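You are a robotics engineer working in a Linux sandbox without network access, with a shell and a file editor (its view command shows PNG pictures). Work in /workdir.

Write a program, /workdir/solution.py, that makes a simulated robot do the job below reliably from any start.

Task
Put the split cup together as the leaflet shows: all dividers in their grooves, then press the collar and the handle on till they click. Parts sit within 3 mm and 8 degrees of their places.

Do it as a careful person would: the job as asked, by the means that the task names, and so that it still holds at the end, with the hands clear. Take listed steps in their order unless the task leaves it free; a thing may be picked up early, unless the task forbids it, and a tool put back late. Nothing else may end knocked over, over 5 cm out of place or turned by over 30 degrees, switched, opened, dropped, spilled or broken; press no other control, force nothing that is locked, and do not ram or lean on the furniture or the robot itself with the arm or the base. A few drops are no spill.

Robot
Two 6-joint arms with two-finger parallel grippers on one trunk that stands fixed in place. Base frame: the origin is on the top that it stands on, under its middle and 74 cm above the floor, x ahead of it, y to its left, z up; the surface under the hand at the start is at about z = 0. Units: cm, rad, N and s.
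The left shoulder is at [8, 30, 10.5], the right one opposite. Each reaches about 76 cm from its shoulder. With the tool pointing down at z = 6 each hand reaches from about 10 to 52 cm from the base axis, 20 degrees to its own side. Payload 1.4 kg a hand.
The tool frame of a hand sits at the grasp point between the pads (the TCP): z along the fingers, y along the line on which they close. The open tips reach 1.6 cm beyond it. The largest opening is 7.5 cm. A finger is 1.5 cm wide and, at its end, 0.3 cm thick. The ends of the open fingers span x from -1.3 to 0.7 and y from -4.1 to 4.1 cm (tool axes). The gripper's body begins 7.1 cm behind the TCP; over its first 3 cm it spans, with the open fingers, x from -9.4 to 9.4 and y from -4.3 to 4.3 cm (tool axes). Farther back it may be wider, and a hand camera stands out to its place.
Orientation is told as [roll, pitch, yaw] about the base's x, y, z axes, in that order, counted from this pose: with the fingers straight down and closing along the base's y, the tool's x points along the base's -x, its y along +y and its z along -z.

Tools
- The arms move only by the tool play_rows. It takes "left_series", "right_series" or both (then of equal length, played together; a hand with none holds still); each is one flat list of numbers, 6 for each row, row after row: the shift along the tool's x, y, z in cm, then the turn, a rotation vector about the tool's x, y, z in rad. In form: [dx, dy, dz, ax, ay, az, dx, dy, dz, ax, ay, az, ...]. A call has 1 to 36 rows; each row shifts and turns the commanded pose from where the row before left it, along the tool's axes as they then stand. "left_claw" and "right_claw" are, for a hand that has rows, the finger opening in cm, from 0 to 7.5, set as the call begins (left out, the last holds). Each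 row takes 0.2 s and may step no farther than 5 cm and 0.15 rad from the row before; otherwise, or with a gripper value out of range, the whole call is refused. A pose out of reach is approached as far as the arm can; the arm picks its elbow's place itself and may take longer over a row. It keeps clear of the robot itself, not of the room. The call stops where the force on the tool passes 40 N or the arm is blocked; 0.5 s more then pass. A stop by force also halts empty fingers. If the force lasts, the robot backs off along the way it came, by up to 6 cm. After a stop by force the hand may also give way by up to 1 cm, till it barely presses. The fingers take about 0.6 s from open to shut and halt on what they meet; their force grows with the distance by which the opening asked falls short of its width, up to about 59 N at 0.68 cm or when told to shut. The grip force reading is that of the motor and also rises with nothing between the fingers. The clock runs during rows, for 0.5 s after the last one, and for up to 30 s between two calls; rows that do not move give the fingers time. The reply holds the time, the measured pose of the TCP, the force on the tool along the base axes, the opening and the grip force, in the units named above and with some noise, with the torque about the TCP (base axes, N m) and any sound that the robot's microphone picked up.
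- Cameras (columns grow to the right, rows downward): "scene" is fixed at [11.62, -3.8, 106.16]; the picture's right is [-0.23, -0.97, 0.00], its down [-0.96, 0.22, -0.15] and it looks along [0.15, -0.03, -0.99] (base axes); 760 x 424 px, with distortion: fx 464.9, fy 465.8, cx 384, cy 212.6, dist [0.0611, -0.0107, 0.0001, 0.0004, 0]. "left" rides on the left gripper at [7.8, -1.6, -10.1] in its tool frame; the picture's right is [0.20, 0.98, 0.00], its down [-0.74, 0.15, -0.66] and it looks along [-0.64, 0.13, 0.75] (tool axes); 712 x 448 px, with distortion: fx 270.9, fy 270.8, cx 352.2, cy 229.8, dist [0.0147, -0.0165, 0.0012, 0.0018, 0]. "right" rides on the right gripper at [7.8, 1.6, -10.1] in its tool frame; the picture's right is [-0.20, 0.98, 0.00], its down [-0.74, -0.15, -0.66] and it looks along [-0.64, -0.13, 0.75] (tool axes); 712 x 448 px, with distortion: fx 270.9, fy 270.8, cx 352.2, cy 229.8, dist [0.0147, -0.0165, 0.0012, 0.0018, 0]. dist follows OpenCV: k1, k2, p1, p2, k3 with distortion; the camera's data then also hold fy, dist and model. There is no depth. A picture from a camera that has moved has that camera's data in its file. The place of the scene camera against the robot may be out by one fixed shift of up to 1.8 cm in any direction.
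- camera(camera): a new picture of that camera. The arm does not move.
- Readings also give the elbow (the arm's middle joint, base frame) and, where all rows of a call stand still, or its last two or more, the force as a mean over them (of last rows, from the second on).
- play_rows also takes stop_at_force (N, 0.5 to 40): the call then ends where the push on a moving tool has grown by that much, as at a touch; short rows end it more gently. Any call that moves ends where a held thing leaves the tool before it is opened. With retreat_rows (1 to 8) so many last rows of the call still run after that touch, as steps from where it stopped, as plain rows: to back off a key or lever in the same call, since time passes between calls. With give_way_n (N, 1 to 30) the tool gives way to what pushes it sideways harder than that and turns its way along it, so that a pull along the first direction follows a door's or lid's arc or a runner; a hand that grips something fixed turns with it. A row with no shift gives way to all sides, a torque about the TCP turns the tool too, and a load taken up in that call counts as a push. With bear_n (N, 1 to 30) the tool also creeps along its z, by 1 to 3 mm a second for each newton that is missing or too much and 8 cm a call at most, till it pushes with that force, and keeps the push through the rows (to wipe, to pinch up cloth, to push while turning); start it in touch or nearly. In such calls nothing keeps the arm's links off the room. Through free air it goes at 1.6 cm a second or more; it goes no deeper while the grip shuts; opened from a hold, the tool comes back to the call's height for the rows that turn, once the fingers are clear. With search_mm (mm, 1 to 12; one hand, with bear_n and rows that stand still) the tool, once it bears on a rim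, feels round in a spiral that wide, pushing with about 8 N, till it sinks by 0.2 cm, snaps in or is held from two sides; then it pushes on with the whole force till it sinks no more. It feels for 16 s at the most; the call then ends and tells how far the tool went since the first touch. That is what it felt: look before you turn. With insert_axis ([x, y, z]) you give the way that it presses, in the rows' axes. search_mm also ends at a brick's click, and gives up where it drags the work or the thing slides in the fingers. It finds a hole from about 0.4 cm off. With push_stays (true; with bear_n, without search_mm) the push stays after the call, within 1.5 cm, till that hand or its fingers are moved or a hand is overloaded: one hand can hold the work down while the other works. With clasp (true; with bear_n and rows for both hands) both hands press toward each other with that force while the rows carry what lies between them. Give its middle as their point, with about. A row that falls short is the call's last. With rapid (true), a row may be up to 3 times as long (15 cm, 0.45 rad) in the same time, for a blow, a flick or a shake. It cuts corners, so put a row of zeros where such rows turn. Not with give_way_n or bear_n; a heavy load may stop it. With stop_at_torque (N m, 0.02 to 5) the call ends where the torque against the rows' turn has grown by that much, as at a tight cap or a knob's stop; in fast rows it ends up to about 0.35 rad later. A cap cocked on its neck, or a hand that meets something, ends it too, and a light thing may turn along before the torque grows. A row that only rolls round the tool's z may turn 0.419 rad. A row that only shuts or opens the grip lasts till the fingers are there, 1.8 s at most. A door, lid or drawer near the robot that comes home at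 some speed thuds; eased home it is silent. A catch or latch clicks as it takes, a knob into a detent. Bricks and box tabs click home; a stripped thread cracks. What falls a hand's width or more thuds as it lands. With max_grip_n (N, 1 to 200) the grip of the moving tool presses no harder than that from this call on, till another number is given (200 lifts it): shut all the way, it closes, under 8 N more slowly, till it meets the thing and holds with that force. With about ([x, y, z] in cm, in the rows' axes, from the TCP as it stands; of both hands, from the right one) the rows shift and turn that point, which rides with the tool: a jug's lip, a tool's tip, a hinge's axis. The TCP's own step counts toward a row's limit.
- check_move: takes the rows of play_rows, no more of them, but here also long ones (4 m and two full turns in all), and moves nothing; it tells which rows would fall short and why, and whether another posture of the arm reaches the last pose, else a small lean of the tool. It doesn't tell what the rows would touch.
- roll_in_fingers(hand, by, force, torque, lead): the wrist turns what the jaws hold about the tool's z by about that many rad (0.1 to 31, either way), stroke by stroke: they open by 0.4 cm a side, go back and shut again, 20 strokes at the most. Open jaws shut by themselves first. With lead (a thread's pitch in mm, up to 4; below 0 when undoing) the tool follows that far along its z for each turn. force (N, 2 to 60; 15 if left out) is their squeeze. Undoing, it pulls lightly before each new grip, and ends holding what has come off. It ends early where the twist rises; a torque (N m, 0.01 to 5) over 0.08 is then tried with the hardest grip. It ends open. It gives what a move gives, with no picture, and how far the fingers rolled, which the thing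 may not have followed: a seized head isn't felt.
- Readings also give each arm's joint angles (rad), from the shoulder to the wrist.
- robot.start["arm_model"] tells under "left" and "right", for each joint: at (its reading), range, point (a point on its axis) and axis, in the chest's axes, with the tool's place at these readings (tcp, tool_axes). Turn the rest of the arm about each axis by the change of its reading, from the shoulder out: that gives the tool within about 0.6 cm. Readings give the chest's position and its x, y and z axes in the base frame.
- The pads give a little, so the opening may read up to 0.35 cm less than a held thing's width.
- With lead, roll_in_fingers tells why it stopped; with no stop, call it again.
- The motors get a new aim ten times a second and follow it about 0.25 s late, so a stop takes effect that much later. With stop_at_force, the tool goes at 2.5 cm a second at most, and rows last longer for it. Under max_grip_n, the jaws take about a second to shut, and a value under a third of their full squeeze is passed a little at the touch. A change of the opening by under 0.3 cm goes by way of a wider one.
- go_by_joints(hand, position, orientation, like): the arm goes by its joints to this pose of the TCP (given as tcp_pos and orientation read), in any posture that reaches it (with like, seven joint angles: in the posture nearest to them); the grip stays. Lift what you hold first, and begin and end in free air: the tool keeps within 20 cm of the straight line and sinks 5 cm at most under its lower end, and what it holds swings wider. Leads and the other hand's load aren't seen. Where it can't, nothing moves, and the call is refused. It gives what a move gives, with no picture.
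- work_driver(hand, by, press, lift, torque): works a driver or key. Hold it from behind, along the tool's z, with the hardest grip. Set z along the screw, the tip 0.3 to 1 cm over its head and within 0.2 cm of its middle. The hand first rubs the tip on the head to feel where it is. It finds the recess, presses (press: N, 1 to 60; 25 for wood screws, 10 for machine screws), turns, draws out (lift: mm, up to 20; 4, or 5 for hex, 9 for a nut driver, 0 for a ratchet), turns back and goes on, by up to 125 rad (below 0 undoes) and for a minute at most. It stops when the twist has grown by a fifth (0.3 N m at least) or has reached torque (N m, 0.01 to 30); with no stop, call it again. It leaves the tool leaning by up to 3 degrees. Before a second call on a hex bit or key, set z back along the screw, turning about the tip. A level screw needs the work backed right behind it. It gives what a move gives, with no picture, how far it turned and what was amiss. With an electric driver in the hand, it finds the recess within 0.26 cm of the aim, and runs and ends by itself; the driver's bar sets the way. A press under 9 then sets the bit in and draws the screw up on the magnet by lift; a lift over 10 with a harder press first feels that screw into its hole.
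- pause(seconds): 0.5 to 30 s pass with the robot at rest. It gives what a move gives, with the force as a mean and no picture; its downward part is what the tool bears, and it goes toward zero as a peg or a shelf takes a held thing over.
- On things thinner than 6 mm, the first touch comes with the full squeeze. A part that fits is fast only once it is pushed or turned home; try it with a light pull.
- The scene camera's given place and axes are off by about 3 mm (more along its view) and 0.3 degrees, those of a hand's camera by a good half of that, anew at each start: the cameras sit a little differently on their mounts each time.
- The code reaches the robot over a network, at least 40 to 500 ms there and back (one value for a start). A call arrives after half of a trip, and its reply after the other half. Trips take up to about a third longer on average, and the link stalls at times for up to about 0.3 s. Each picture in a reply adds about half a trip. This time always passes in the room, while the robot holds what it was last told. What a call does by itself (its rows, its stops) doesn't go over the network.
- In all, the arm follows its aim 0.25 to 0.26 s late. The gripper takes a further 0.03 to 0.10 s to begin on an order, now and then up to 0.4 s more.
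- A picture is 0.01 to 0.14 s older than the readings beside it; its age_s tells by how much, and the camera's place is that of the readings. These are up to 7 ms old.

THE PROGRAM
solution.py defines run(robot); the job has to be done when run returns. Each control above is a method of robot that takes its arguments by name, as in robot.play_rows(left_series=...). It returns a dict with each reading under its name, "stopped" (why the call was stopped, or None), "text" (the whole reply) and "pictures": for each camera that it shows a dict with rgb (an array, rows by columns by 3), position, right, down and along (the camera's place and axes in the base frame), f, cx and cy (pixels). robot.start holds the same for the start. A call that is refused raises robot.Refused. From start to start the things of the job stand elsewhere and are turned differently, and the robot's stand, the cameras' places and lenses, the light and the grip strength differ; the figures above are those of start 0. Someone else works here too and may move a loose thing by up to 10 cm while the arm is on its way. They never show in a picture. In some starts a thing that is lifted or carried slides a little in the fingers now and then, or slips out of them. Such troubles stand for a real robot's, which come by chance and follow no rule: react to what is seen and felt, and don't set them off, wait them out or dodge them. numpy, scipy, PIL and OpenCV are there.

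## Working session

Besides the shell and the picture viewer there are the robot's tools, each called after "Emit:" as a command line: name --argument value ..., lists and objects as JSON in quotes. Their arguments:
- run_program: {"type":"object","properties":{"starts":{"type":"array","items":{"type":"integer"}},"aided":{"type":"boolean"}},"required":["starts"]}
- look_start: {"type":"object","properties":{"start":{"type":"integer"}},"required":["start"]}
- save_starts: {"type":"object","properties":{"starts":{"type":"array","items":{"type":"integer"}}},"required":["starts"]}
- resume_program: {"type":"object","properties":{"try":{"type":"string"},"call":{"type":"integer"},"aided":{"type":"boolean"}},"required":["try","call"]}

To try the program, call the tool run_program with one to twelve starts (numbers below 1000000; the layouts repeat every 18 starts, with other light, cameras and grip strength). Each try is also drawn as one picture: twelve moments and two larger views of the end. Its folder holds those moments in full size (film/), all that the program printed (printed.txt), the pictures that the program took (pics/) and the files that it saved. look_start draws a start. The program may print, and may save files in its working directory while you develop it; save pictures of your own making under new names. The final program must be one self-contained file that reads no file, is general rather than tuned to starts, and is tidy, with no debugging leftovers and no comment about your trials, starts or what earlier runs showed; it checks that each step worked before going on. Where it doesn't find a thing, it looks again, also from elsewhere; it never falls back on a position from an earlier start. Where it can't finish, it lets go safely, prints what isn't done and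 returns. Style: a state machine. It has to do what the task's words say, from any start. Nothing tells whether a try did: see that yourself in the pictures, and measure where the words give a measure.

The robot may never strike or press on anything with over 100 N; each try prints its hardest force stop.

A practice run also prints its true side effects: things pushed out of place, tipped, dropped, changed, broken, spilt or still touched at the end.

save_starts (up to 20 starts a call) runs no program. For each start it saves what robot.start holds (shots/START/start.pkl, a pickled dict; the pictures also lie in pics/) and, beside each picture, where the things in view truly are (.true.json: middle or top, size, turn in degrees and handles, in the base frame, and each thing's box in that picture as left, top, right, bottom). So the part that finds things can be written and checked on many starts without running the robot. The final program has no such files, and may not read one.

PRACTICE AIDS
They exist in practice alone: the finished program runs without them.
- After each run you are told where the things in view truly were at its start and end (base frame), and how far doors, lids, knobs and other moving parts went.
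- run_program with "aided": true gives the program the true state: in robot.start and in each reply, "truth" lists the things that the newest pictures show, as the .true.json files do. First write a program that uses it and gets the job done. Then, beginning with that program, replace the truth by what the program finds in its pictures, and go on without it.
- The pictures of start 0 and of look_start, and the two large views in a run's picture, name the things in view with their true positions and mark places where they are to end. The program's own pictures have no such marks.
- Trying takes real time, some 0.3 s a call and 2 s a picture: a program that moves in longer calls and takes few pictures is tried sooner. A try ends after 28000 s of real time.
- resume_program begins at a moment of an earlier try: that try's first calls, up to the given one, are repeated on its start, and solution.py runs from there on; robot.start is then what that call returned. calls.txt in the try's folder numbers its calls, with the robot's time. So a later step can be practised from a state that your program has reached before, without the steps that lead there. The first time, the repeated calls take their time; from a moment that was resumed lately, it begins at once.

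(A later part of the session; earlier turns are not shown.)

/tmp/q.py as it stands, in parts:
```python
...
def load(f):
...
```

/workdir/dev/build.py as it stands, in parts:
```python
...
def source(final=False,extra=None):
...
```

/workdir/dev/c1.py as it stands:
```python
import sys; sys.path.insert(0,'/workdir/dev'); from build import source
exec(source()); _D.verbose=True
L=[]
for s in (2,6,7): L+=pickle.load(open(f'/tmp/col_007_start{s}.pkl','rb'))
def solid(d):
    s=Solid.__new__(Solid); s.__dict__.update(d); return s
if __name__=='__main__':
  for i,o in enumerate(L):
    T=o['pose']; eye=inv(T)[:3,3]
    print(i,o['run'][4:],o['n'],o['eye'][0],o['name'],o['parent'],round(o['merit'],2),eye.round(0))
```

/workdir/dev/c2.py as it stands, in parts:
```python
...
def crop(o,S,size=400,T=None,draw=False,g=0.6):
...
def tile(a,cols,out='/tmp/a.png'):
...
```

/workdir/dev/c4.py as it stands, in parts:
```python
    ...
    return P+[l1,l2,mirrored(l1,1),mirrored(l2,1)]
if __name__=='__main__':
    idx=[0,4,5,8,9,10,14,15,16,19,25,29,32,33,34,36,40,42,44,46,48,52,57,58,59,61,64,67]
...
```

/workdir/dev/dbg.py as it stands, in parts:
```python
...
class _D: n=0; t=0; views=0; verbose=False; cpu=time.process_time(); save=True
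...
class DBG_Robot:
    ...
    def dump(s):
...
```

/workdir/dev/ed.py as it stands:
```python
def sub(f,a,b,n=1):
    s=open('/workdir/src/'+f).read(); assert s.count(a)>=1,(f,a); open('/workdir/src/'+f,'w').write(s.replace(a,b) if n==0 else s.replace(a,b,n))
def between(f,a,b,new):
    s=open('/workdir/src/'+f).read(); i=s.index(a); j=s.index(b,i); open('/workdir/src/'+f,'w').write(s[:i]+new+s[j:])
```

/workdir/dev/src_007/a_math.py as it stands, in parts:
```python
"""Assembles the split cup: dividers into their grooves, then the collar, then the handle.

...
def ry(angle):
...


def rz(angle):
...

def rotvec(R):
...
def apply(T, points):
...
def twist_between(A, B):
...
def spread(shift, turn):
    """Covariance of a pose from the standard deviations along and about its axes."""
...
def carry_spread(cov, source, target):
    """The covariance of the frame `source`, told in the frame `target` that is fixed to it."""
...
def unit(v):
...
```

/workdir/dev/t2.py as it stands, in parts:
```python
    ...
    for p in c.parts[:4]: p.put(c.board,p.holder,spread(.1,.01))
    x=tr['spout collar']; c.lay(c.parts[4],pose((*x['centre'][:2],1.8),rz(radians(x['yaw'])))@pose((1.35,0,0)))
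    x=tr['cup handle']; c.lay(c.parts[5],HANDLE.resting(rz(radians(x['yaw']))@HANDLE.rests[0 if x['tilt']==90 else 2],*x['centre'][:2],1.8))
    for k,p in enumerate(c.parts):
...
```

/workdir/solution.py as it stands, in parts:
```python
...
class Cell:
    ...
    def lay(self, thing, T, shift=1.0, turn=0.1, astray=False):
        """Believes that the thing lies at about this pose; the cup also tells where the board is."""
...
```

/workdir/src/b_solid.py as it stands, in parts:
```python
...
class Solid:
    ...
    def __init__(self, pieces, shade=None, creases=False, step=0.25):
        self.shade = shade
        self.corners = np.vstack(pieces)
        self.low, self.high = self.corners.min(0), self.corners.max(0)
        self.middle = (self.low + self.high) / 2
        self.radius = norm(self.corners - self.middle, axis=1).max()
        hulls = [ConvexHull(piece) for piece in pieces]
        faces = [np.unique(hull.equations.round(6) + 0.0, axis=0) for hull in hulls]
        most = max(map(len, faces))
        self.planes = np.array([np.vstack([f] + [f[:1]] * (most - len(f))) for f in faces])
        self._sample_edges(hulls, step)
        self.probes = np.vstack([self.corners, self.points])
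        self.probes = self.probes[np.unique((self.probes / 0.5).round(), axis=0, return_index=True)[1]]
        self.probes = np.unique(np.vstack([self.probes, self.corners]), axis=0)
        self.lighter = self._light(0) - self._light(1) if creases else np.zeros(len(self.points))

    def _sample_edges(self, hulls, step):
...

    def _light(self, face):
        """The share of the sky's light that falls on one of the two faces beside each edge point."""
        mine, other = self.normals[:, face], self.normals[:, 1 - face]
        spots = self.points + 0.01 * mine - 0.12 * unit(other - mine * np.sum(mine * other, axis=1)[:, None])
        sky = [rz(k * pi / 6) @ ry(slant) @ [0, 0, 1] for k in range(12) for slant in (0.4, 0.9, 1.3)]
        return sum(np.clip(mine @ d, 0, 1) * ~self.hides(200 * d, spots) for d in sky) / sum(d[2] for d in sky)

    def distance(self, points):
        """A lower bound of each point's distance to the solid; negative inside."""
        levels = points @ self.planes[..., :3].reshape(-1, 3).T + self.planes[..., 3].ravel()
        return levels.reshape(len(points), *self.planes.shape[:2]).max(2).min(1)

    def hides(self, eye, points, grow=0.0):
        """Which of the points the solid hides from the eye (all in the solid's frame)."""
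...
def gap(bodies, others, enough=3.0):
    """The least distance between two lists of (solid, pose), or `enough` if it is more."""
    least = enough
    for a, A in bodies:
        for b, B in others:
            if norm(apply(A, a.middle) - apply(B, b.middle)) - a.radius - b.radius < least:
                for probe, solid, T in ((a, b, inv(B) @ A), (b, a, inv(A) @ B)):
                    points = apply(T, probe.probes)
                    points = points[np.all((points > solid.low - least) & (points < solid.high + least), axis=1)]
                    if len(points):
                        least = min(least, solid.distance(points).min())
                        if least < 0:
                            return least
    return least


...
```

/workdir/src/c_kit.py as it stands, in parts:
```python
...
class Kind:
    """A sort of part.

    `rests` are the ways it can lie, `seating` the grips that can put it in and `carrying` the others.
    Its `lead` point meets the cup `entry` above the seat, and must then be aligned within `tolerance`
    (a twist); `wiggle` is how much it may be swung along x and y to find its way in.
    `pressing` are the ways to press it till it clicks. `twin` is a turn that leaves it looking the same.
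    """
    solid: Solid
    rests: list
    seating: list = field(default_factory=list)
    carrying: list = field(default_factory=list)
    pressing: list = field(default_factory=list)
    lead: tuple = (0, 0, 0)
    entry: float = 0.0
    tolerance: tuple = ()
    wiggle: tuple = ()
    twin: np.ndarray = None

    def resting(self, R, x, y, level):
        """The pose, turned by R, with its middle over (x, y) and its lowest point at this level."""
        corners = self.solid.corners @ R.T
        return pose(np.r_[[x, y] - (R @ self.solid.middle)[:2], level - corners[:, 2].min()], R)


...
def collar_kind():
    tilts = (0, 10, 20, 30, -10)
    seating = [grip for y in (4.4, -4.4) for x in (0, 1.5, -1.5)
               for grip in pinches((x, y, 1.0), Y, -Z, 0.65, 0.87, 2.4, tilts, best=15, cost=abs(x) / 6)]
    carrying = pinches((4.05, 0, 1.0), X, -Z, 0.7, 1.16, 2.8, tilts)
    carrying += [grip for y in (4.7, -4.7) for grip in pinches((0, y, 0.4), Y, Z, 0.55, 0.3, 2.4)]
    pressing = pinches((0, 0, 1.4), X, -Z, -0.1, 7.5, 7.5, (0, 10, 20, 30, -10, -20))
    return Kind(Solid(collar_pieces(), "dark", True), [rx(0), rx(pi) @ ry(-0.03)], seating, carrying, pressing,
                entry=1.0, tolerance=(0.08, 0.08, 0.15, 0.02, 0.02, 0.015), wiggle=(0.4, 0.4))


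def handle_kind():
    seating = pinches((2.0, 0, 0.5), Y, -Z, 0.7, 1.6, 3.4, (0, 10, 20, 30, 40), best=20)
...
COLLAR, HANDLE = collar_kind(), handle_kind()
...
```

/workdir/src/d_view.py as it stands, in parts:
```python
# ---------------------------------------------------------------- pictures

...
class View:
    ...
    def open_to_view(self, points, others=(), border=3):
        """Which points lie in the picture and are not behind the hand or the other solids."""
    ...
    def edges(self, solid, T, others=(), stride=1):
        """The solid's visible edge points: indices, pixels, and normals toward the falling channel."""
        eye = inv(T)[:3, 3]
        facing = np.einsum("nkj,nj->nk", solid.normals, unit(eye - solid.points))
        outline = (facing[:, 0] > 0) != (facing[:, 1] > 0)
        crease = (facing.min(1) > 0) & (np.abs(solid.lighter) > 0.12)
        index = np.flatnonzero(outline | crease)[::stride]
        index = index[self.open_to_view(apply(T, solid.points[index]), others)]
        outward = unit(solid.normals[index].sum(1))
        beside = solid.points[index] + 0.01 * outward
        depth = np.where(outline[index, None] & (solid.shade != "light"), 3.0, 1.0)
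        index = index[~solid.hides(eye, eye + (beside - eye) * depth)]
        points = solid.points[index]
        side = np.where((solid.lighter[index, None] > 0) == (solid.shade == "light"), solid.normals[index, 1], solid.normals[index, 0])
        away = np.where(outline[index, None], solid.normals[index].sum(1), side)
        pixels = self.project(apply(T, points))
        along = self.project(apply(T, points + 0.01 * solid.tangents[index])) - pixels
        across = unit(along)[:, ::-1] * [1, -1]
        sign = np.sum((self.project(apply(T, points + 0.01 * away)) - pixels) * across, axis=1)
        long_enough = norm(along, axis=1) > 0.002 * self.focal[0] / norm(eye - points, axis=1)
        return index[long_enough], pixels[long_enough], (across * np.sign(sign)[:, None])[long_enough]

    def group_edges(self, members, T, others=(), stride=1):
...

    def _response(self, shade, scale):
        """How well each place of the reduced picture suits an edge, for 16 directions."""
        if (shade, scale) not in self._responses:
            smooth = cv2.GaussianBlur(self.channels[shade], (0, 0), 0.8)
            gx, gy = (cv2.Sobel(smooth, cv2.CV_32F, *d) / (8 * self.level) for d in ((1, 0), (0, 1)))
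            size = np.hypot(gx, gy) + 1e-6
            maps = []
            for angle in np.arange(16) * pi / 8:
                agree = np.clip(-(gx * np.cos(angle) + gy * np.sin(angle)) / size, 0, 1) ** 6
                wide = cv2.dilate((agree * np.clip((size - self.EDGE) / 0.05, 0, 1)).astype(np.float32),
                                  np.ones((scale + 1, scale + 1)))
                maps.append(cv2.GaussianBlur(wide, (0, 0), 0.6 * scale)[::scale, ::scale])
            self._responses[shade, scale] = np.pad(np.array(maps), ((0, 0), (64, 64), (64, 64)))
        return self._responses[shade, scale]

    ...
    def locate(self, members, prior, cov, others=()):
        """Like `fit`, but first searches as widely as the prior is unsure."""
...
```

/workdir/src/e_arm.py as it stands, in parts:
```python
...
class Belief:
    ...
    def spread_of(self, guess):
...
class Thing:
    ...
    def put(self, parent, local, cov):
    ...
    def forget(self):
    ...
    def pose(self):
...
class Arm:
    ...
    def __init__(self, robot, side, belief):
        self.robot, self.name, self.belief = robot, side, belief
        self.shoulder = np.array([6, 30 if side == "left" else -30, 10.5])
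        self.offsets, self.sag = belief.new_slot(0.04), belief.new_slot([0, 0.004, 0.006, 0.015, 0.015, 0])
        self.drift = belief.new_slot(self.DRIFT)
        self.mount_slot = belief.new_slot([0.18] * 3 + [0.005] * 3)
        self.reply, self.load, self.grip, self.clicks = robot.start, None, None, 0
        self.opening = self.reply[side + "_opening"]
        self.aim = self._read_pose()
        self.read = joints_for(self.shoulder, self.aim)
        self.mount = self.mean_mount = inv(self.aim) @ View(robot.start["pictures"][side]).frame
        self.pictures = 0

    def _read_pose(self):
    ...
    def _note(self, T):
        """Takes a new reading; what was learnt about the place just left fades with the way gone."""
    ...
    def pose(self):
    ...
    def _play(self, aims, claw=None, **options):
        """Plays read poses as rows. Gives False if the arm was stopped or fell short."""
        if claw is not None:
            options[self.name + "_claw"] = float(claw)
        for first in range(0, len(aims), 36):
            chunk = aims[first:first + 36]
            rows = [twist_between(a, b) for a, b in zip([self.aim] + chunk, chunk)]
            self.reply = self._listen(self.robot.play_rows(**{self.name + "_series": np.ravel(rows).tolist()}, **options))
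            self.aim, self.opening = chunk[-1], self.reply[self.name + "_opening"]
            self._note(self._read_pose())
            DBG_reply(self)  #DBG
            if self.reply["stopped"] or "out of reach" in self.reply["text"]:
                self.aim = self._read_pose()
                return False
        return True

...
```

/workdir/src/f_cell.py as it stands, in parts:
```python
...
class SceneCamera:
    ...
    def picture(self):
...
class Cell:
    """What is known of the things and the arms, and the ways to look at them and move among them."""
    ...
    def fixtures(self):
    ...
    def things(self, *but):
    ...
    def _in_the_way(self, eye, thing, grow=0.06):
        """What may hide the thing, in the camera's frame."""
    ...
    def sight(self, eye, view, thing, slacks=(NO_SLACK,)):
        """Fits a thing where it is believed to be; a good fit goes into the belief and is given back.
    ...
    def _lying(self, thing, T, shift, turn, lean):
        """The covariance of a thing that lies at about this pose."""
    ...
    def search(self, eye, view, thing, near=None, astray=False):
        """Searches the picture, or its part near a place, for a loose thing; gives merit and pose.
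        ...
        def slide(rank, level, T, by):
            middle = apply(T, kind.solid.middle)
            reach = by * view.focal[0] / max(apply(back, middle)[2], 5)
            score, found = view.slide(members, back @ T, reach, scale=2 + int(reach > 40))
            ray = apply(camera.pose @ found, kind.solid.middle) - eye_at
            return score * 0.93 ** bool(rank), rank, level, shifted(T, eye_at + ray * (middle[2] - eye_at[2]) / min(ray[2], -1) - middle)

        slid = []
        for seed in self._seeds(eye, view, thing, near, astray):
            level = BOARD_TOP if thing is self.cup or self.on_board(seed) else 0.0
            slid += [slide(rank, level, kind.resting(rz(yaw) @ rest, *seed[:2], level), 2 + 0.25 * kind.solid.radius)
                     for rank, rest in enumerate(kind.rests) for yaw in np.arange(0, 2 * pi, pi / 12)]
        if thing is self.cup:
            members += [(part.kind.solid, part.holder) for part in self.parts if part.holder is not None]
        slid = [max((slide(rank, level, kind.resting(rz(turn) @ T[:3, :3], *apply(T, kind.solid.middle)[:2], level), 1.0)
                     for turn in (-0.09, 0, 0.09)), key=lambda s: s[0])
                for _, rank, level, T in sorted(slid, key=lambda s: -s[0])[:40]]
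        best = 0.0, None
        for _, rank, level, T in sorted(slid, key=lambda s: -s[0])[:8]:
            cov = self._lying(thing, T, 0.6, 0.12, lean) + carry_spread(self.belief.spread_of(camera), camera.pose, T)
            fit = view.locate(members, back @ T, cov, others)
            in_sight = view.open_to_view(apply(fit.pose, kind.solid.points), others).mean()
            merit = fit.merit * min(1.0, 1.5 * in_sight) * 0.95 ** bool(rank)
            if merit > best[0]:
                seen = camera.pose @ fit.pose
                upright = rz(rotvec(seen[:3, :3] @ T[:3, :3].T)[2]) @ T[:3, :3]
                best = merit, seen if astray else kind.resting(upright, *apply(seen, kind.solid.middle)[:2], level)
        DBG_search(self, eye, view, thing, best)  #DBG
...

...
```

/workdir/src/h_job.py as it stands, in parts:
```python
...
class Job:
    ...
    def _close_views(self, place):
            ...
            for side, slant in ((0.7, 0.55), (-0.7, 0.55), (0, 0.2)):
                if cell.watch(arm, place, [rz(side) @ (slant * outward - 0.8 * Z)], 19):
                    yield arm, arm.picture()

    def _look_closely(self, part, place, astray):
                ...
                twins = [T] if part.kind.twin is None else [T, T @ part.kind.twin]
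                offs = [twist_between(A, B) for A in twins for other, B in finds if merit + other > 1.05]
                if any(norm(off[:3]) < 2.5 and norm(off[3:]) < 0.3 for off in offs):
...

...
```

View /tmp/a.png

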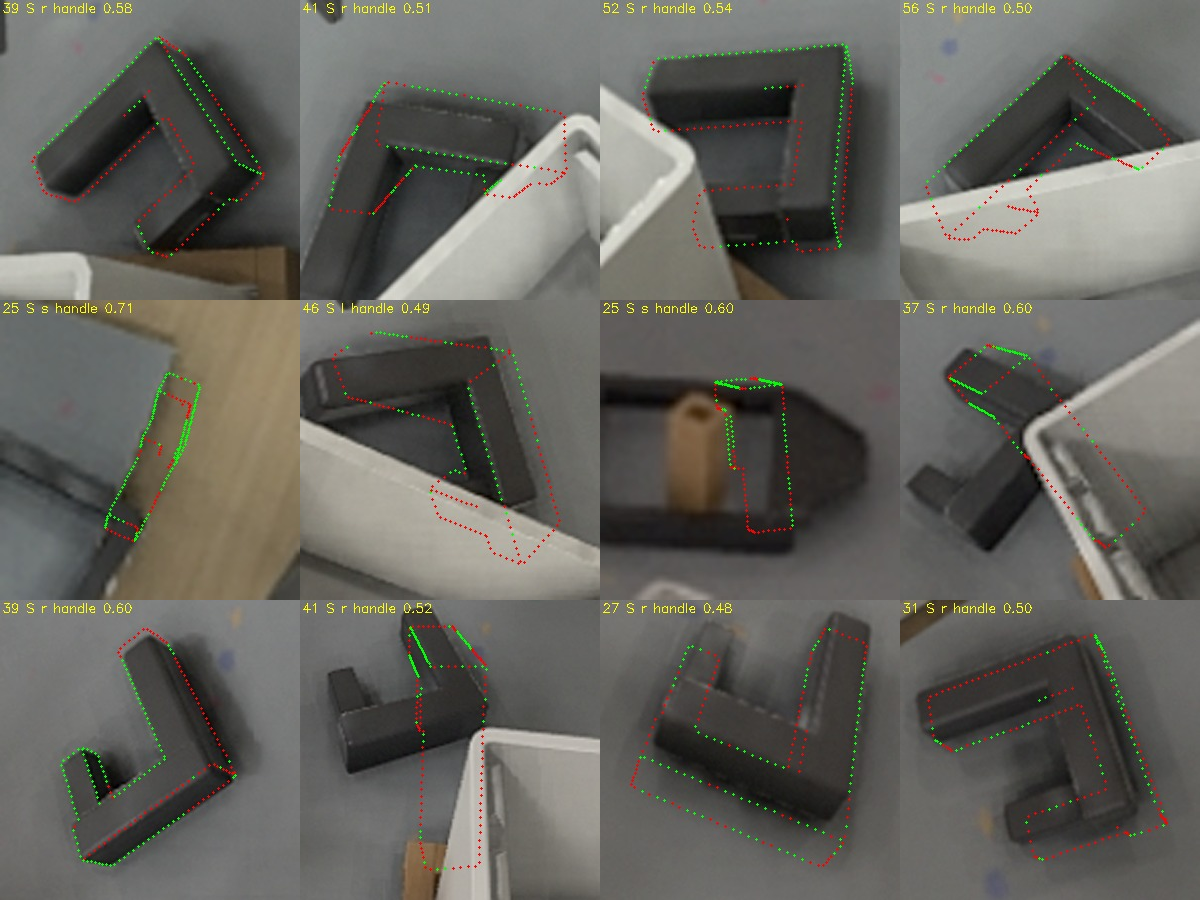

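```bash
cd /workdir/dev; cat > ds.py <<'EOF'
# builds a test set for the search: ds.py run...
import sys,pickle,os,time,glob; sys.path.insert(0,'/workdir/dev'); from build import source
exec(source()); _D.verbose=False; _D.save=False
DBG_fit=DBG_search=lambda *a:None
def dec(r):
    r=dict(r)
    if r.get('pictures'): r['pictures']={c:dict(p,rgb=cv2.imdecode(p['png'],1)) for c,p in r['pictures'].items()}
    return r
class R:
    def camera(s,camera): return s.next
def true_pose(part,x,off):
    c=np.array(x['centre'])+off
    if part.kind is COLLAR: return COLLAR.resting(rz(radians(x['yaw'])),*c[:2],1.8)
    return HANDLE.resting(rz(radians(x['yaw']))@HANDLE.rests[0 if x['tilt']==90 else 2],*c[:2],1.8)
def cases(run,last=10**9):
    """yields cell, eye, view, call, truth"""
    st,log=pickle.load(open(f'/workdir/runs/{run}/calls.pkl','rb')); r=R(); r.start=dec(st); c=Cell(r)
    s=int(run.split('start')[1])%18; import json
    tr={x['name']:x for x in json.load(open(f'/workdir/shots/{s}/pics/000_scene.true.json'))['things']}
    c.lay(c.cup,pose(np.array(tr['split cup']['centre'])+[0,1.1,0],rz(-pi/2)),0.1,0.003)
    for p in c.parts[:4]: p.put(c.board,p.holder,spread([0.15, 0.05, 0.03], [0.02, 0.005, 0.015]))
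    for i,(n,k,rep) in enumerate(log[:last]):
        if n=='play_rows':
            if k.get('left_claw')==0 or k.get('right_claw')==0: return
            for a in c.arms: a.reply=rep; a.opening=rep[a.name+'_opening']; a._note(a._read_pose())
        elif n=='camera':
            r.next=dec(rep); eye=getattr(c,k['camera']); v=eye.picture()
            for p in c.parts[4:]: p.forget()
            for t in (c.cup,*c.parts[:4]): c.sight(eye,v,t)
            yield c,eye,v,i+1,tr
def evaluate(runs,which=(4,5),quiet=False):
    res=[]
    for run in runs:
        for c,eye,v,n,tr in cases(run):
            if n<12: continue
            for k in which:
                p=c.parts[k]; T=true_pose(p,tr[('spout collar','cup handle')[k-4]],0); cam=inv(eye.camera().pose)
                if k==5: c.lay(c.parts[4],true_pose(c.parts[4],tr['spout collar'],0))
                vis=v.open_to_view(apply(cam@T,p.kind.solid.points),c._in_the_way(eye,p)).mean(); dist=norm((cam@T)[:3,3])
                t=time.process_time(); m,F=c.search(eye,v,p); t=time.process_time()-t
                e=twist_between(T,F) if F is not None else np.ones(6)*9; ok=norm(e[:3])<1.3 and norm(e[3:])<.2
                res.append((run,n,k,vis,dist,m,ok))
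                if not quiet and (vis>.5 or m>.35): print(run[9:],n,eye.name[0],p.name,f'vis {vis:.2f} d {dist:.0f} merit {m:.2f}','OK ' if ok else 'BAD',e[:3].round(1),round(np.degrees(norm(e[3:]))),f'{t:.1f}s',flush=True)
    return res
def summary(res):
    for k in (4,5):
        r=[x for x in res if x[2]==k]
        if r: print(k,'visible',sum(x[3]>.6 for x in r),'found',sum(x[6] for x in r if x[3]>.6),'\n  true',np.sort([x[5] for x in r if x[6]]),'\n  false',np.sort([x[5] for x in r if not x[6]])[::-1][:12])
if __name__=='__main__': summary(evaluate(sys.argv[2:],quiet=sys.argv[1]=='q'))
EOF
(python3 ds.py q 010_start20 010_start24 010_start29 > /tmp/o1 2>&1 &  python3 ds.py q 010_start35 > /tmp/o2 2>&1; wait); cat /tmp/o1 /tmp/o2
```

```text
4 visible 17 found 16 
  true [0.25 0.32 0.42 0.51 0.52 0.52 0.53 0.55 0.56 0.57 0.57 0.58 0.58 0.58 0.63 0.63 0.63 0.64 0.65 0.66 0.66 0.68 0.68 0.69 0.71 0.71 0.76] 
  false [0.56 0.43 0.34 0.32 0.27 0.26 0.25 0.23 0.21 0.2  0.19 0.19]
5 visible 22 found 18 
  true [0.34 0.47 0.49 0.5  0.53 0.57 0.58 0.59 0.6  0.62 0.63 0.64 0.64 0.64 0.65 0.65 0.65 0.67 0.67 0.69] 
  false [0.68 0.55 0.54 0.54 0.53 0.51 0.5  0.5  0.46 0.45 0.43 0.42]
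4 visible 8 found 6 
  true [0.13 0.41 0.43 0.45 0.45 0.53 0.55 0.66 0.67 0.69 0.72 0.74 0.78] 
  false [0.62 0.62 0.3  0.25 0.24 0.23 0.22 0.21 0.2  0.2  0.2  0.19]
5 visible 2 found 2 
  true [0.53 0.53 0.54 0.57] 
  false [0.71 0.64 0.64 0.57 0.52 0.51 0.51 0.51 0.5  0.5  0.5  0.48]
```

```bash
cd /workdir/dev; python3 - <<'EOF'
from ed import *
sub('b_solid.py','''        self.lighter = self._light(0) - self._light(1) if creases else np.zeros(len(self.points))
''','''        self.creases, self._lighter = creases, {}
''')
between('b_solid.py','    def _light(self','    def distance','''    def _light(self, face, sky):
        """The share of the sky's light that falls on one of the two faces beside each edge point."""
        mine, other = self.normals[:, face], self.normals[:, 1 - face]
        spots = self.points + 0.01 * mine - 0.12 * unit(other - mine * np.sum(mine * other, axis=1)[:, None])
        return sum(np.clip(mine @ d, 0, 1) * ~self.hides(200 * d, spots) for d in sky) / norm(sky.sum(0))

    def lighter(self, up):
        """How much more light the first face beside each edge point gets than the second."""
        key = tuple(np.round(1.3 * up))
        if key not in self._lighter:
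            sky = np.array([rz(k * pi / 6) @ ry(slant) @ [0, 0, 1] for k in range(12) for slant in (0.4, 0.9, 1.3)])
            sky = sky @ (rz(np.arctan2(key[1], key[0])) @ ry(np.arccos(key[2] / norm(key)))).T
            self._lighter[key] = self._light(0, sky) - self._light(1, sky) if self.creases else np.zeros(len(self.points))
        return self._lighter[key]

''')
sub('d_view.py','''        eye = inv(T)[:3, 3]
''','''        eye, lighter = inv(T)[:3, 3], solid.lighter(self.frame[2, :3] @ T[:3, :3])
''')
sub('d_view.py','np.abs(solid.lighter) >','np.abs(lighter) >')
sub('d_view.py','(solid.lighter[index, None] > 0)','(lighter[index, None] > 0)')
sub('d_view.py','''        long_enough = norm(along, axis=1) > 0.002 * self.focal[0] / norm(eye - points, axis=1)
        return index[long_enough], pixels[long_enough], (across * np.sign(sign)[:, None])[long_enough]
''','''        foreshortened = norm(np.cross(solid.tangents[index], unit(eye - points)), axis=1)
        kept = 1.15 * foreshortened > 0.2 + 0.8 * (0.618 * index % 1)
        return index[kept], pixels[kept], (across * np.sign(sign)[:, None])[kept]
''')
sub('c_kit.py','''    `rests` are the ways it can lie, `seating`''','''    `rests` are the ways it can lie (the first `usual` of them when laid out by hand), `seating`''')
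sub('c_kit.py','''`seating` the grips that can put it in and `carrying` the others.
''','''
    `seating` the grips that can put it in and `carrying` the others.
''')
sub('c_kit.py','by hand), \n','by hand),\n')
sub('c_kit.py','    twin: np.ndarray = None\n','    twin: np.ndarray = None\n    usual: int = 1\n')
sub('c_kit.py','wiggle=(0.4, 0.4))\n\n\nCUP','wiggle=(0.4, 0.4), usual=3)\n\n\nCUP')
sub('f_cell.py','for rank, rest in enumerate(kind.rests) for yaw','for rank, rest in enumerate(kind.rests[:None if astray else kind.usual]) for yaw')
sub('f_cell.py','score * 0.93 ** bool(rank)','score * 0.93 ** (rank > 1)')
sub('f_cell.py','0.95 ** bool(rank)','0.9 ** (rank > 1)')
EOF
cat > ev <<'EOF'
(python3 ds.py ${1:-q} 010_start20 010_start24 007_start2 007_start17 > /tmp/o1 2>&1 &  python3 ds.py ${1:-q} 010_start29 010_start35 007_start7 007_start15 > /tmp/o2 2>&1; wait); cat /tmp/o1 /tmp/o2
EOF
time bash ev
```

```text
4 visible 14 found 13 
  true [0.19 0.32 0.38 0.38 0.41 0.41 0.44 0.5  0.53 0.55 0.57 0.57 0.58 0.59 0.59 0.65 0.65 0.65 0.65 0.66 0.66 0.67 0.68 0.68 0.7  0.71 0.72 0.72] 
  false [0.58 0.29 0.27 0.27 0.26 0.25 0.25 0.25 0.23 0.13]
5 visible 15 found 14 
  true [0.44 0.45 0.47 0.53 0.55 0.55 0.58 0.6  0.61 0.62 0.62 0.63 0.64 0.66 0.67 0.67 0.69 0.72] 
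  false [0.52 0.51 0.48 0.46 0.42 0.4  0.39 0.38 0.37 0.35 0.35 0.34]
4 visible 14 found 14 
  true [0.24 0.31 0.4  0.44 0.45 0.45 0.51 0.51 0.52 0.53 0.55 0.56 0.57 0.57 0.59 0.59 0.59 0.6  0.61 0.67 0.68 0.68 0.69 0.71 0.74 0.75 0.78 0.81] 
  false [0.31 0.29 0.27 0.26 0.25 0.25 0.25 0.25 0.24 0.24 0.24 0.23]
5 visible 18 found 18 
  true [0.48 0.49 0.49 0.51 0.52 0.53 0.55 0.55 0.55 0.57 0.57 0.58 0.63 0.63 0.65 0.67 0.68 0.69 0.7  0.7  0.71 0.74 0.76 0.76] 
  false [0.57 0.57 0.55 0.54 0.53 0.52 0.51 0.49 0.48 0.48 0.47 0.46]
real	9m8.101s
user	15m55.312s
sys	0m1.726s
```

```bash
cd /workdir/dev; cat > ds2.py <<'EOF'
import ds,sys,os
from ds import *
os.makedirs('/tmp/w2',exist_ok=True); os.chdir('/tmp/w2')
out=[]
def hook(cell,eye,view,thing,best):
    if best[1] is not None and best[0]>.35:
        out.append(dict(run=cur,name=thing.name,merit=best[0],pic=dict(ds.R.last),pose=inv(eye.camera().pose)@best[1],world=best[1],others=[(s.__dict__,T,g) for s,T,g in cell._in_the_way(eye,thing)+view.blockers]))
def cam(s,camera): R.last=list(s.next['pictures'].values())[0]; return s.next
R.camera=cam; ds.DBG_search=hook
for cur in sys.argv[2:]:
    n=len(out); res=[r for r in evaluate([cur],(5,),True) if r[5]>.35]
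    for o,r in zip(out[n:],res): o['ok']=r[6]; o['n']=r[1]; o['vis']=r[3]
pickle.dump(out,open(sys.argv[1],'wb'))
EOF
(python3 ds2.py /tmp/h1.pkl 010_start20 010_start24 007_start2 007_start17 &  python3 ds2.py /tmp/h2.pkl 010_start29 010_start35 007_start7 007_start15; wait); cat > c9.py <<'EOF'
from c2 import *
H=pickle.load(open('/tmp/h1.pkl','rb'))+pickle.load(open('/tmp/h2.pkl','rb'))
if __name__=='__main__':
  bad=sorted([o for o in H if not o['ok']],key=lambda o:-o['merit'])[:12]; good=sorted([o for o in H if o['ok']],key=lambda o:o['merit'])[:12]
  ims=[]
  for o in bad+good:
    im=crop(o,HANDLE.solid,250,draw=True,g=.75); cv2.putText(im,f"{o['run'][9:]} {o['n']} {o['merit']:.2f}",(2,14),0,.5,(0,255,255)); ims.append(im)
  tile(ims,6)
EOF
python3 c9.py
```

```text
(no output)
```

View /tmp/a.png

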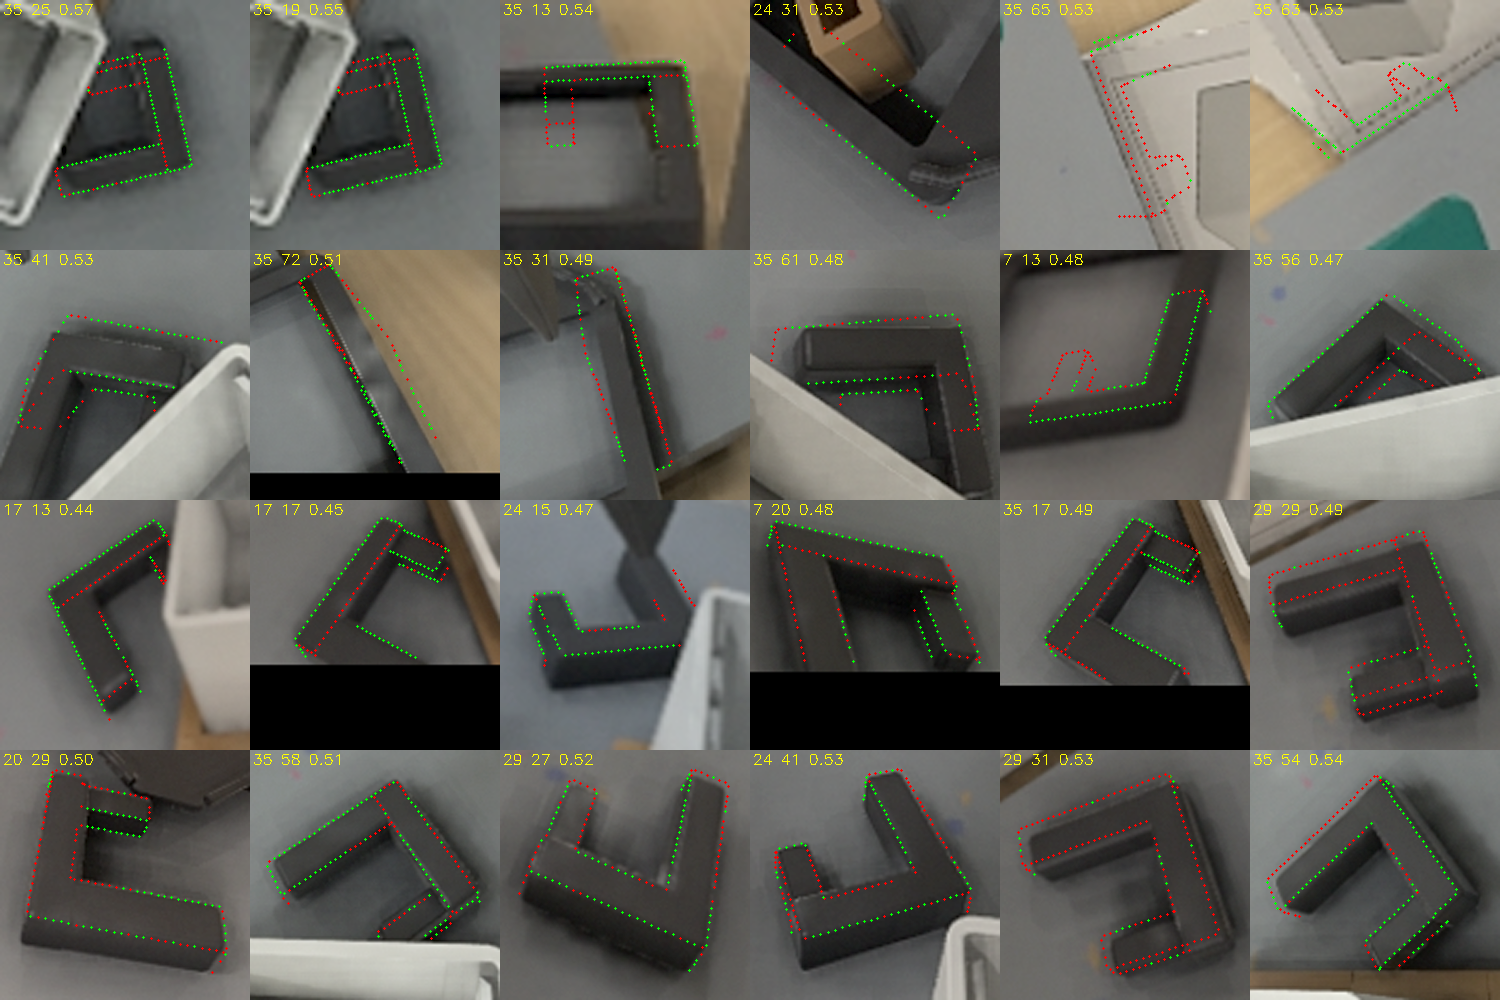

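```bash
cd /workdir/dev; python3 - <<'EOF'
from ed import *
between('f_cell.py','        best = 0.0, None\n','        DBG_search','''        best, taken = (0.0, None), self.things() + self.fixtures()[3:] * self.board.known
        slid = (s for s in sorted(slid, key=lambda s: -s[0]) if astray or gap([(kind.solid, s[3])], taken, 0.0) > -0.35)
        for _, (_, rank, level, T) in zip(range(8), slid):
            cov = self._lying(thing, T, 0.6, 0.12, lean) + carry_spread(self.belief.spread_of(camera), camera.pose, T)
            fit = view.locate(members, back @ T, cov, others)
            in_sight = view.open_to_view(apply(fit.pose, kind.solid.points), others).mean()
            merit = fit.merit * min(1.0, 1.5 * in_sight) * 0.9 ** (rank > 1)
            if merit > best[0] and view.has_shade(kind.solid, fit.pose, others):
                seen = camera.pose @ fit.pose
                upright = rz(rotvec(seen[:3, :3] @ T[:3, :3].T)[2]) @ T[:3, :3]
                best = merit, seen if astray else kind.resting(upright, *apply(seen, kind.solid.middle)[:2], level)
''')
sub('d_view.py','''    def _response(self''','''    def has_shade(self, solid, T, others):
        """Whether the picture has more of the solid's shade within its edges than it has on the whole."""
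        _, pixels, across = self.edges(solid, T, others)
        u, v = np.round(pixels - 2 * across).astype(int).T
        channel = self.channels[solid.shade]
        return len(u) > 0 and np.median(channel[v, u]) > np.median(channel)

    def _response(self''')
sub('b_solid.py','''                        if least < 0:
''','''                        if least < -0.35:
''')
sub('h_job.py','0.8 * Z)], 19):','0.8 * Z)], 19, size=2.5):')
sub('h_job.py','merit + other > 1.05','merit + other > 0.95')
EOF
time bash ev; python3 build.py
```

```text
4 visible 14 found 13 
  true [0.33 0.38 0.38 0.41 0.41 0.44 0.5  0.53 0.55 0.57 0.57 0.57 0.59 0.59 0.65 0.65 0.65 0.65 0.66 0.66 0.67 0.67 0.69 0.7  0.71 0.72 0.72] 
  false [0.58 0.29 0.27 0.27 0.26 0.25 0.25 0.24 0.22 0.22 0.15]
5 visible 15 found 14 
  true [0.44 0.45 0.47 0.53 0.55 0.55 0.58 0.6  0.61 0.62 0.62 0.63 0.65 0.66 0.67 0.67 0.69 0.72] 
  false [0.53 0.53 0.43 0.42 0.4  0.4  0.39 0.39 0.37 0.35 0.34 0.33]
4 visible 14 found 14 
  true [0.12 0.12 0.24 0.31 0.4  0.44 0.45 0.45 0.5  0.51 0.52 0.53 0.55 0.56 0.57 0.57 0.58 0.59 0.59 0.6  0.61 0.66 0.68 0.68 0.69 0.71 0.74 0.75 0.78 0.81] 
  false [0.36 0.27 0.27 0.26 0.25 0.25 0.25 0.24 0.24 0.23 0.23 0.23]
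5 visible 18 found 17 
  true [0.3  0.47 0.48 0.49 0.49 0.51 0.52 0.54 0.55 0.56 0.57 0.57 0.58 0.63 0.63 0.66 0.66 0.68 0.7  0.7  0.7  0.71 0.74 0.76 0.76] 
  false [0.57 0.55 0.53 0.52 0.52 0.48 0.47 0.47 0.46 0.44 0.44 0.41]
1989 lines
real	8m54.828s
user	15m14.032s
sys	0m2.014s
```

```bash
cd /workdir; ls; wc -l src/*.py; ls runs | tail -20
```

```text
dev
pics
runs
shots
solution.py
src
start0
   92 src/a_math.py
  121 src/b_solid.py
  163 src/c_kit.py
  210 src/d_view.py
  326 src/e_arm.py
  299 src/f_cell.py
  171 src/g_plan.py
  513 src/h_job.py
 1895 total
004_start14
004_start2
004_start4
004_start6
004_start9
005_start0
006_start2
006_start6
007_start11
007_start15
007_start17
007_start2
007_start6
007_start7
008_start17
009_start17
010_start20
010_start24
010_start29
010_start35
```

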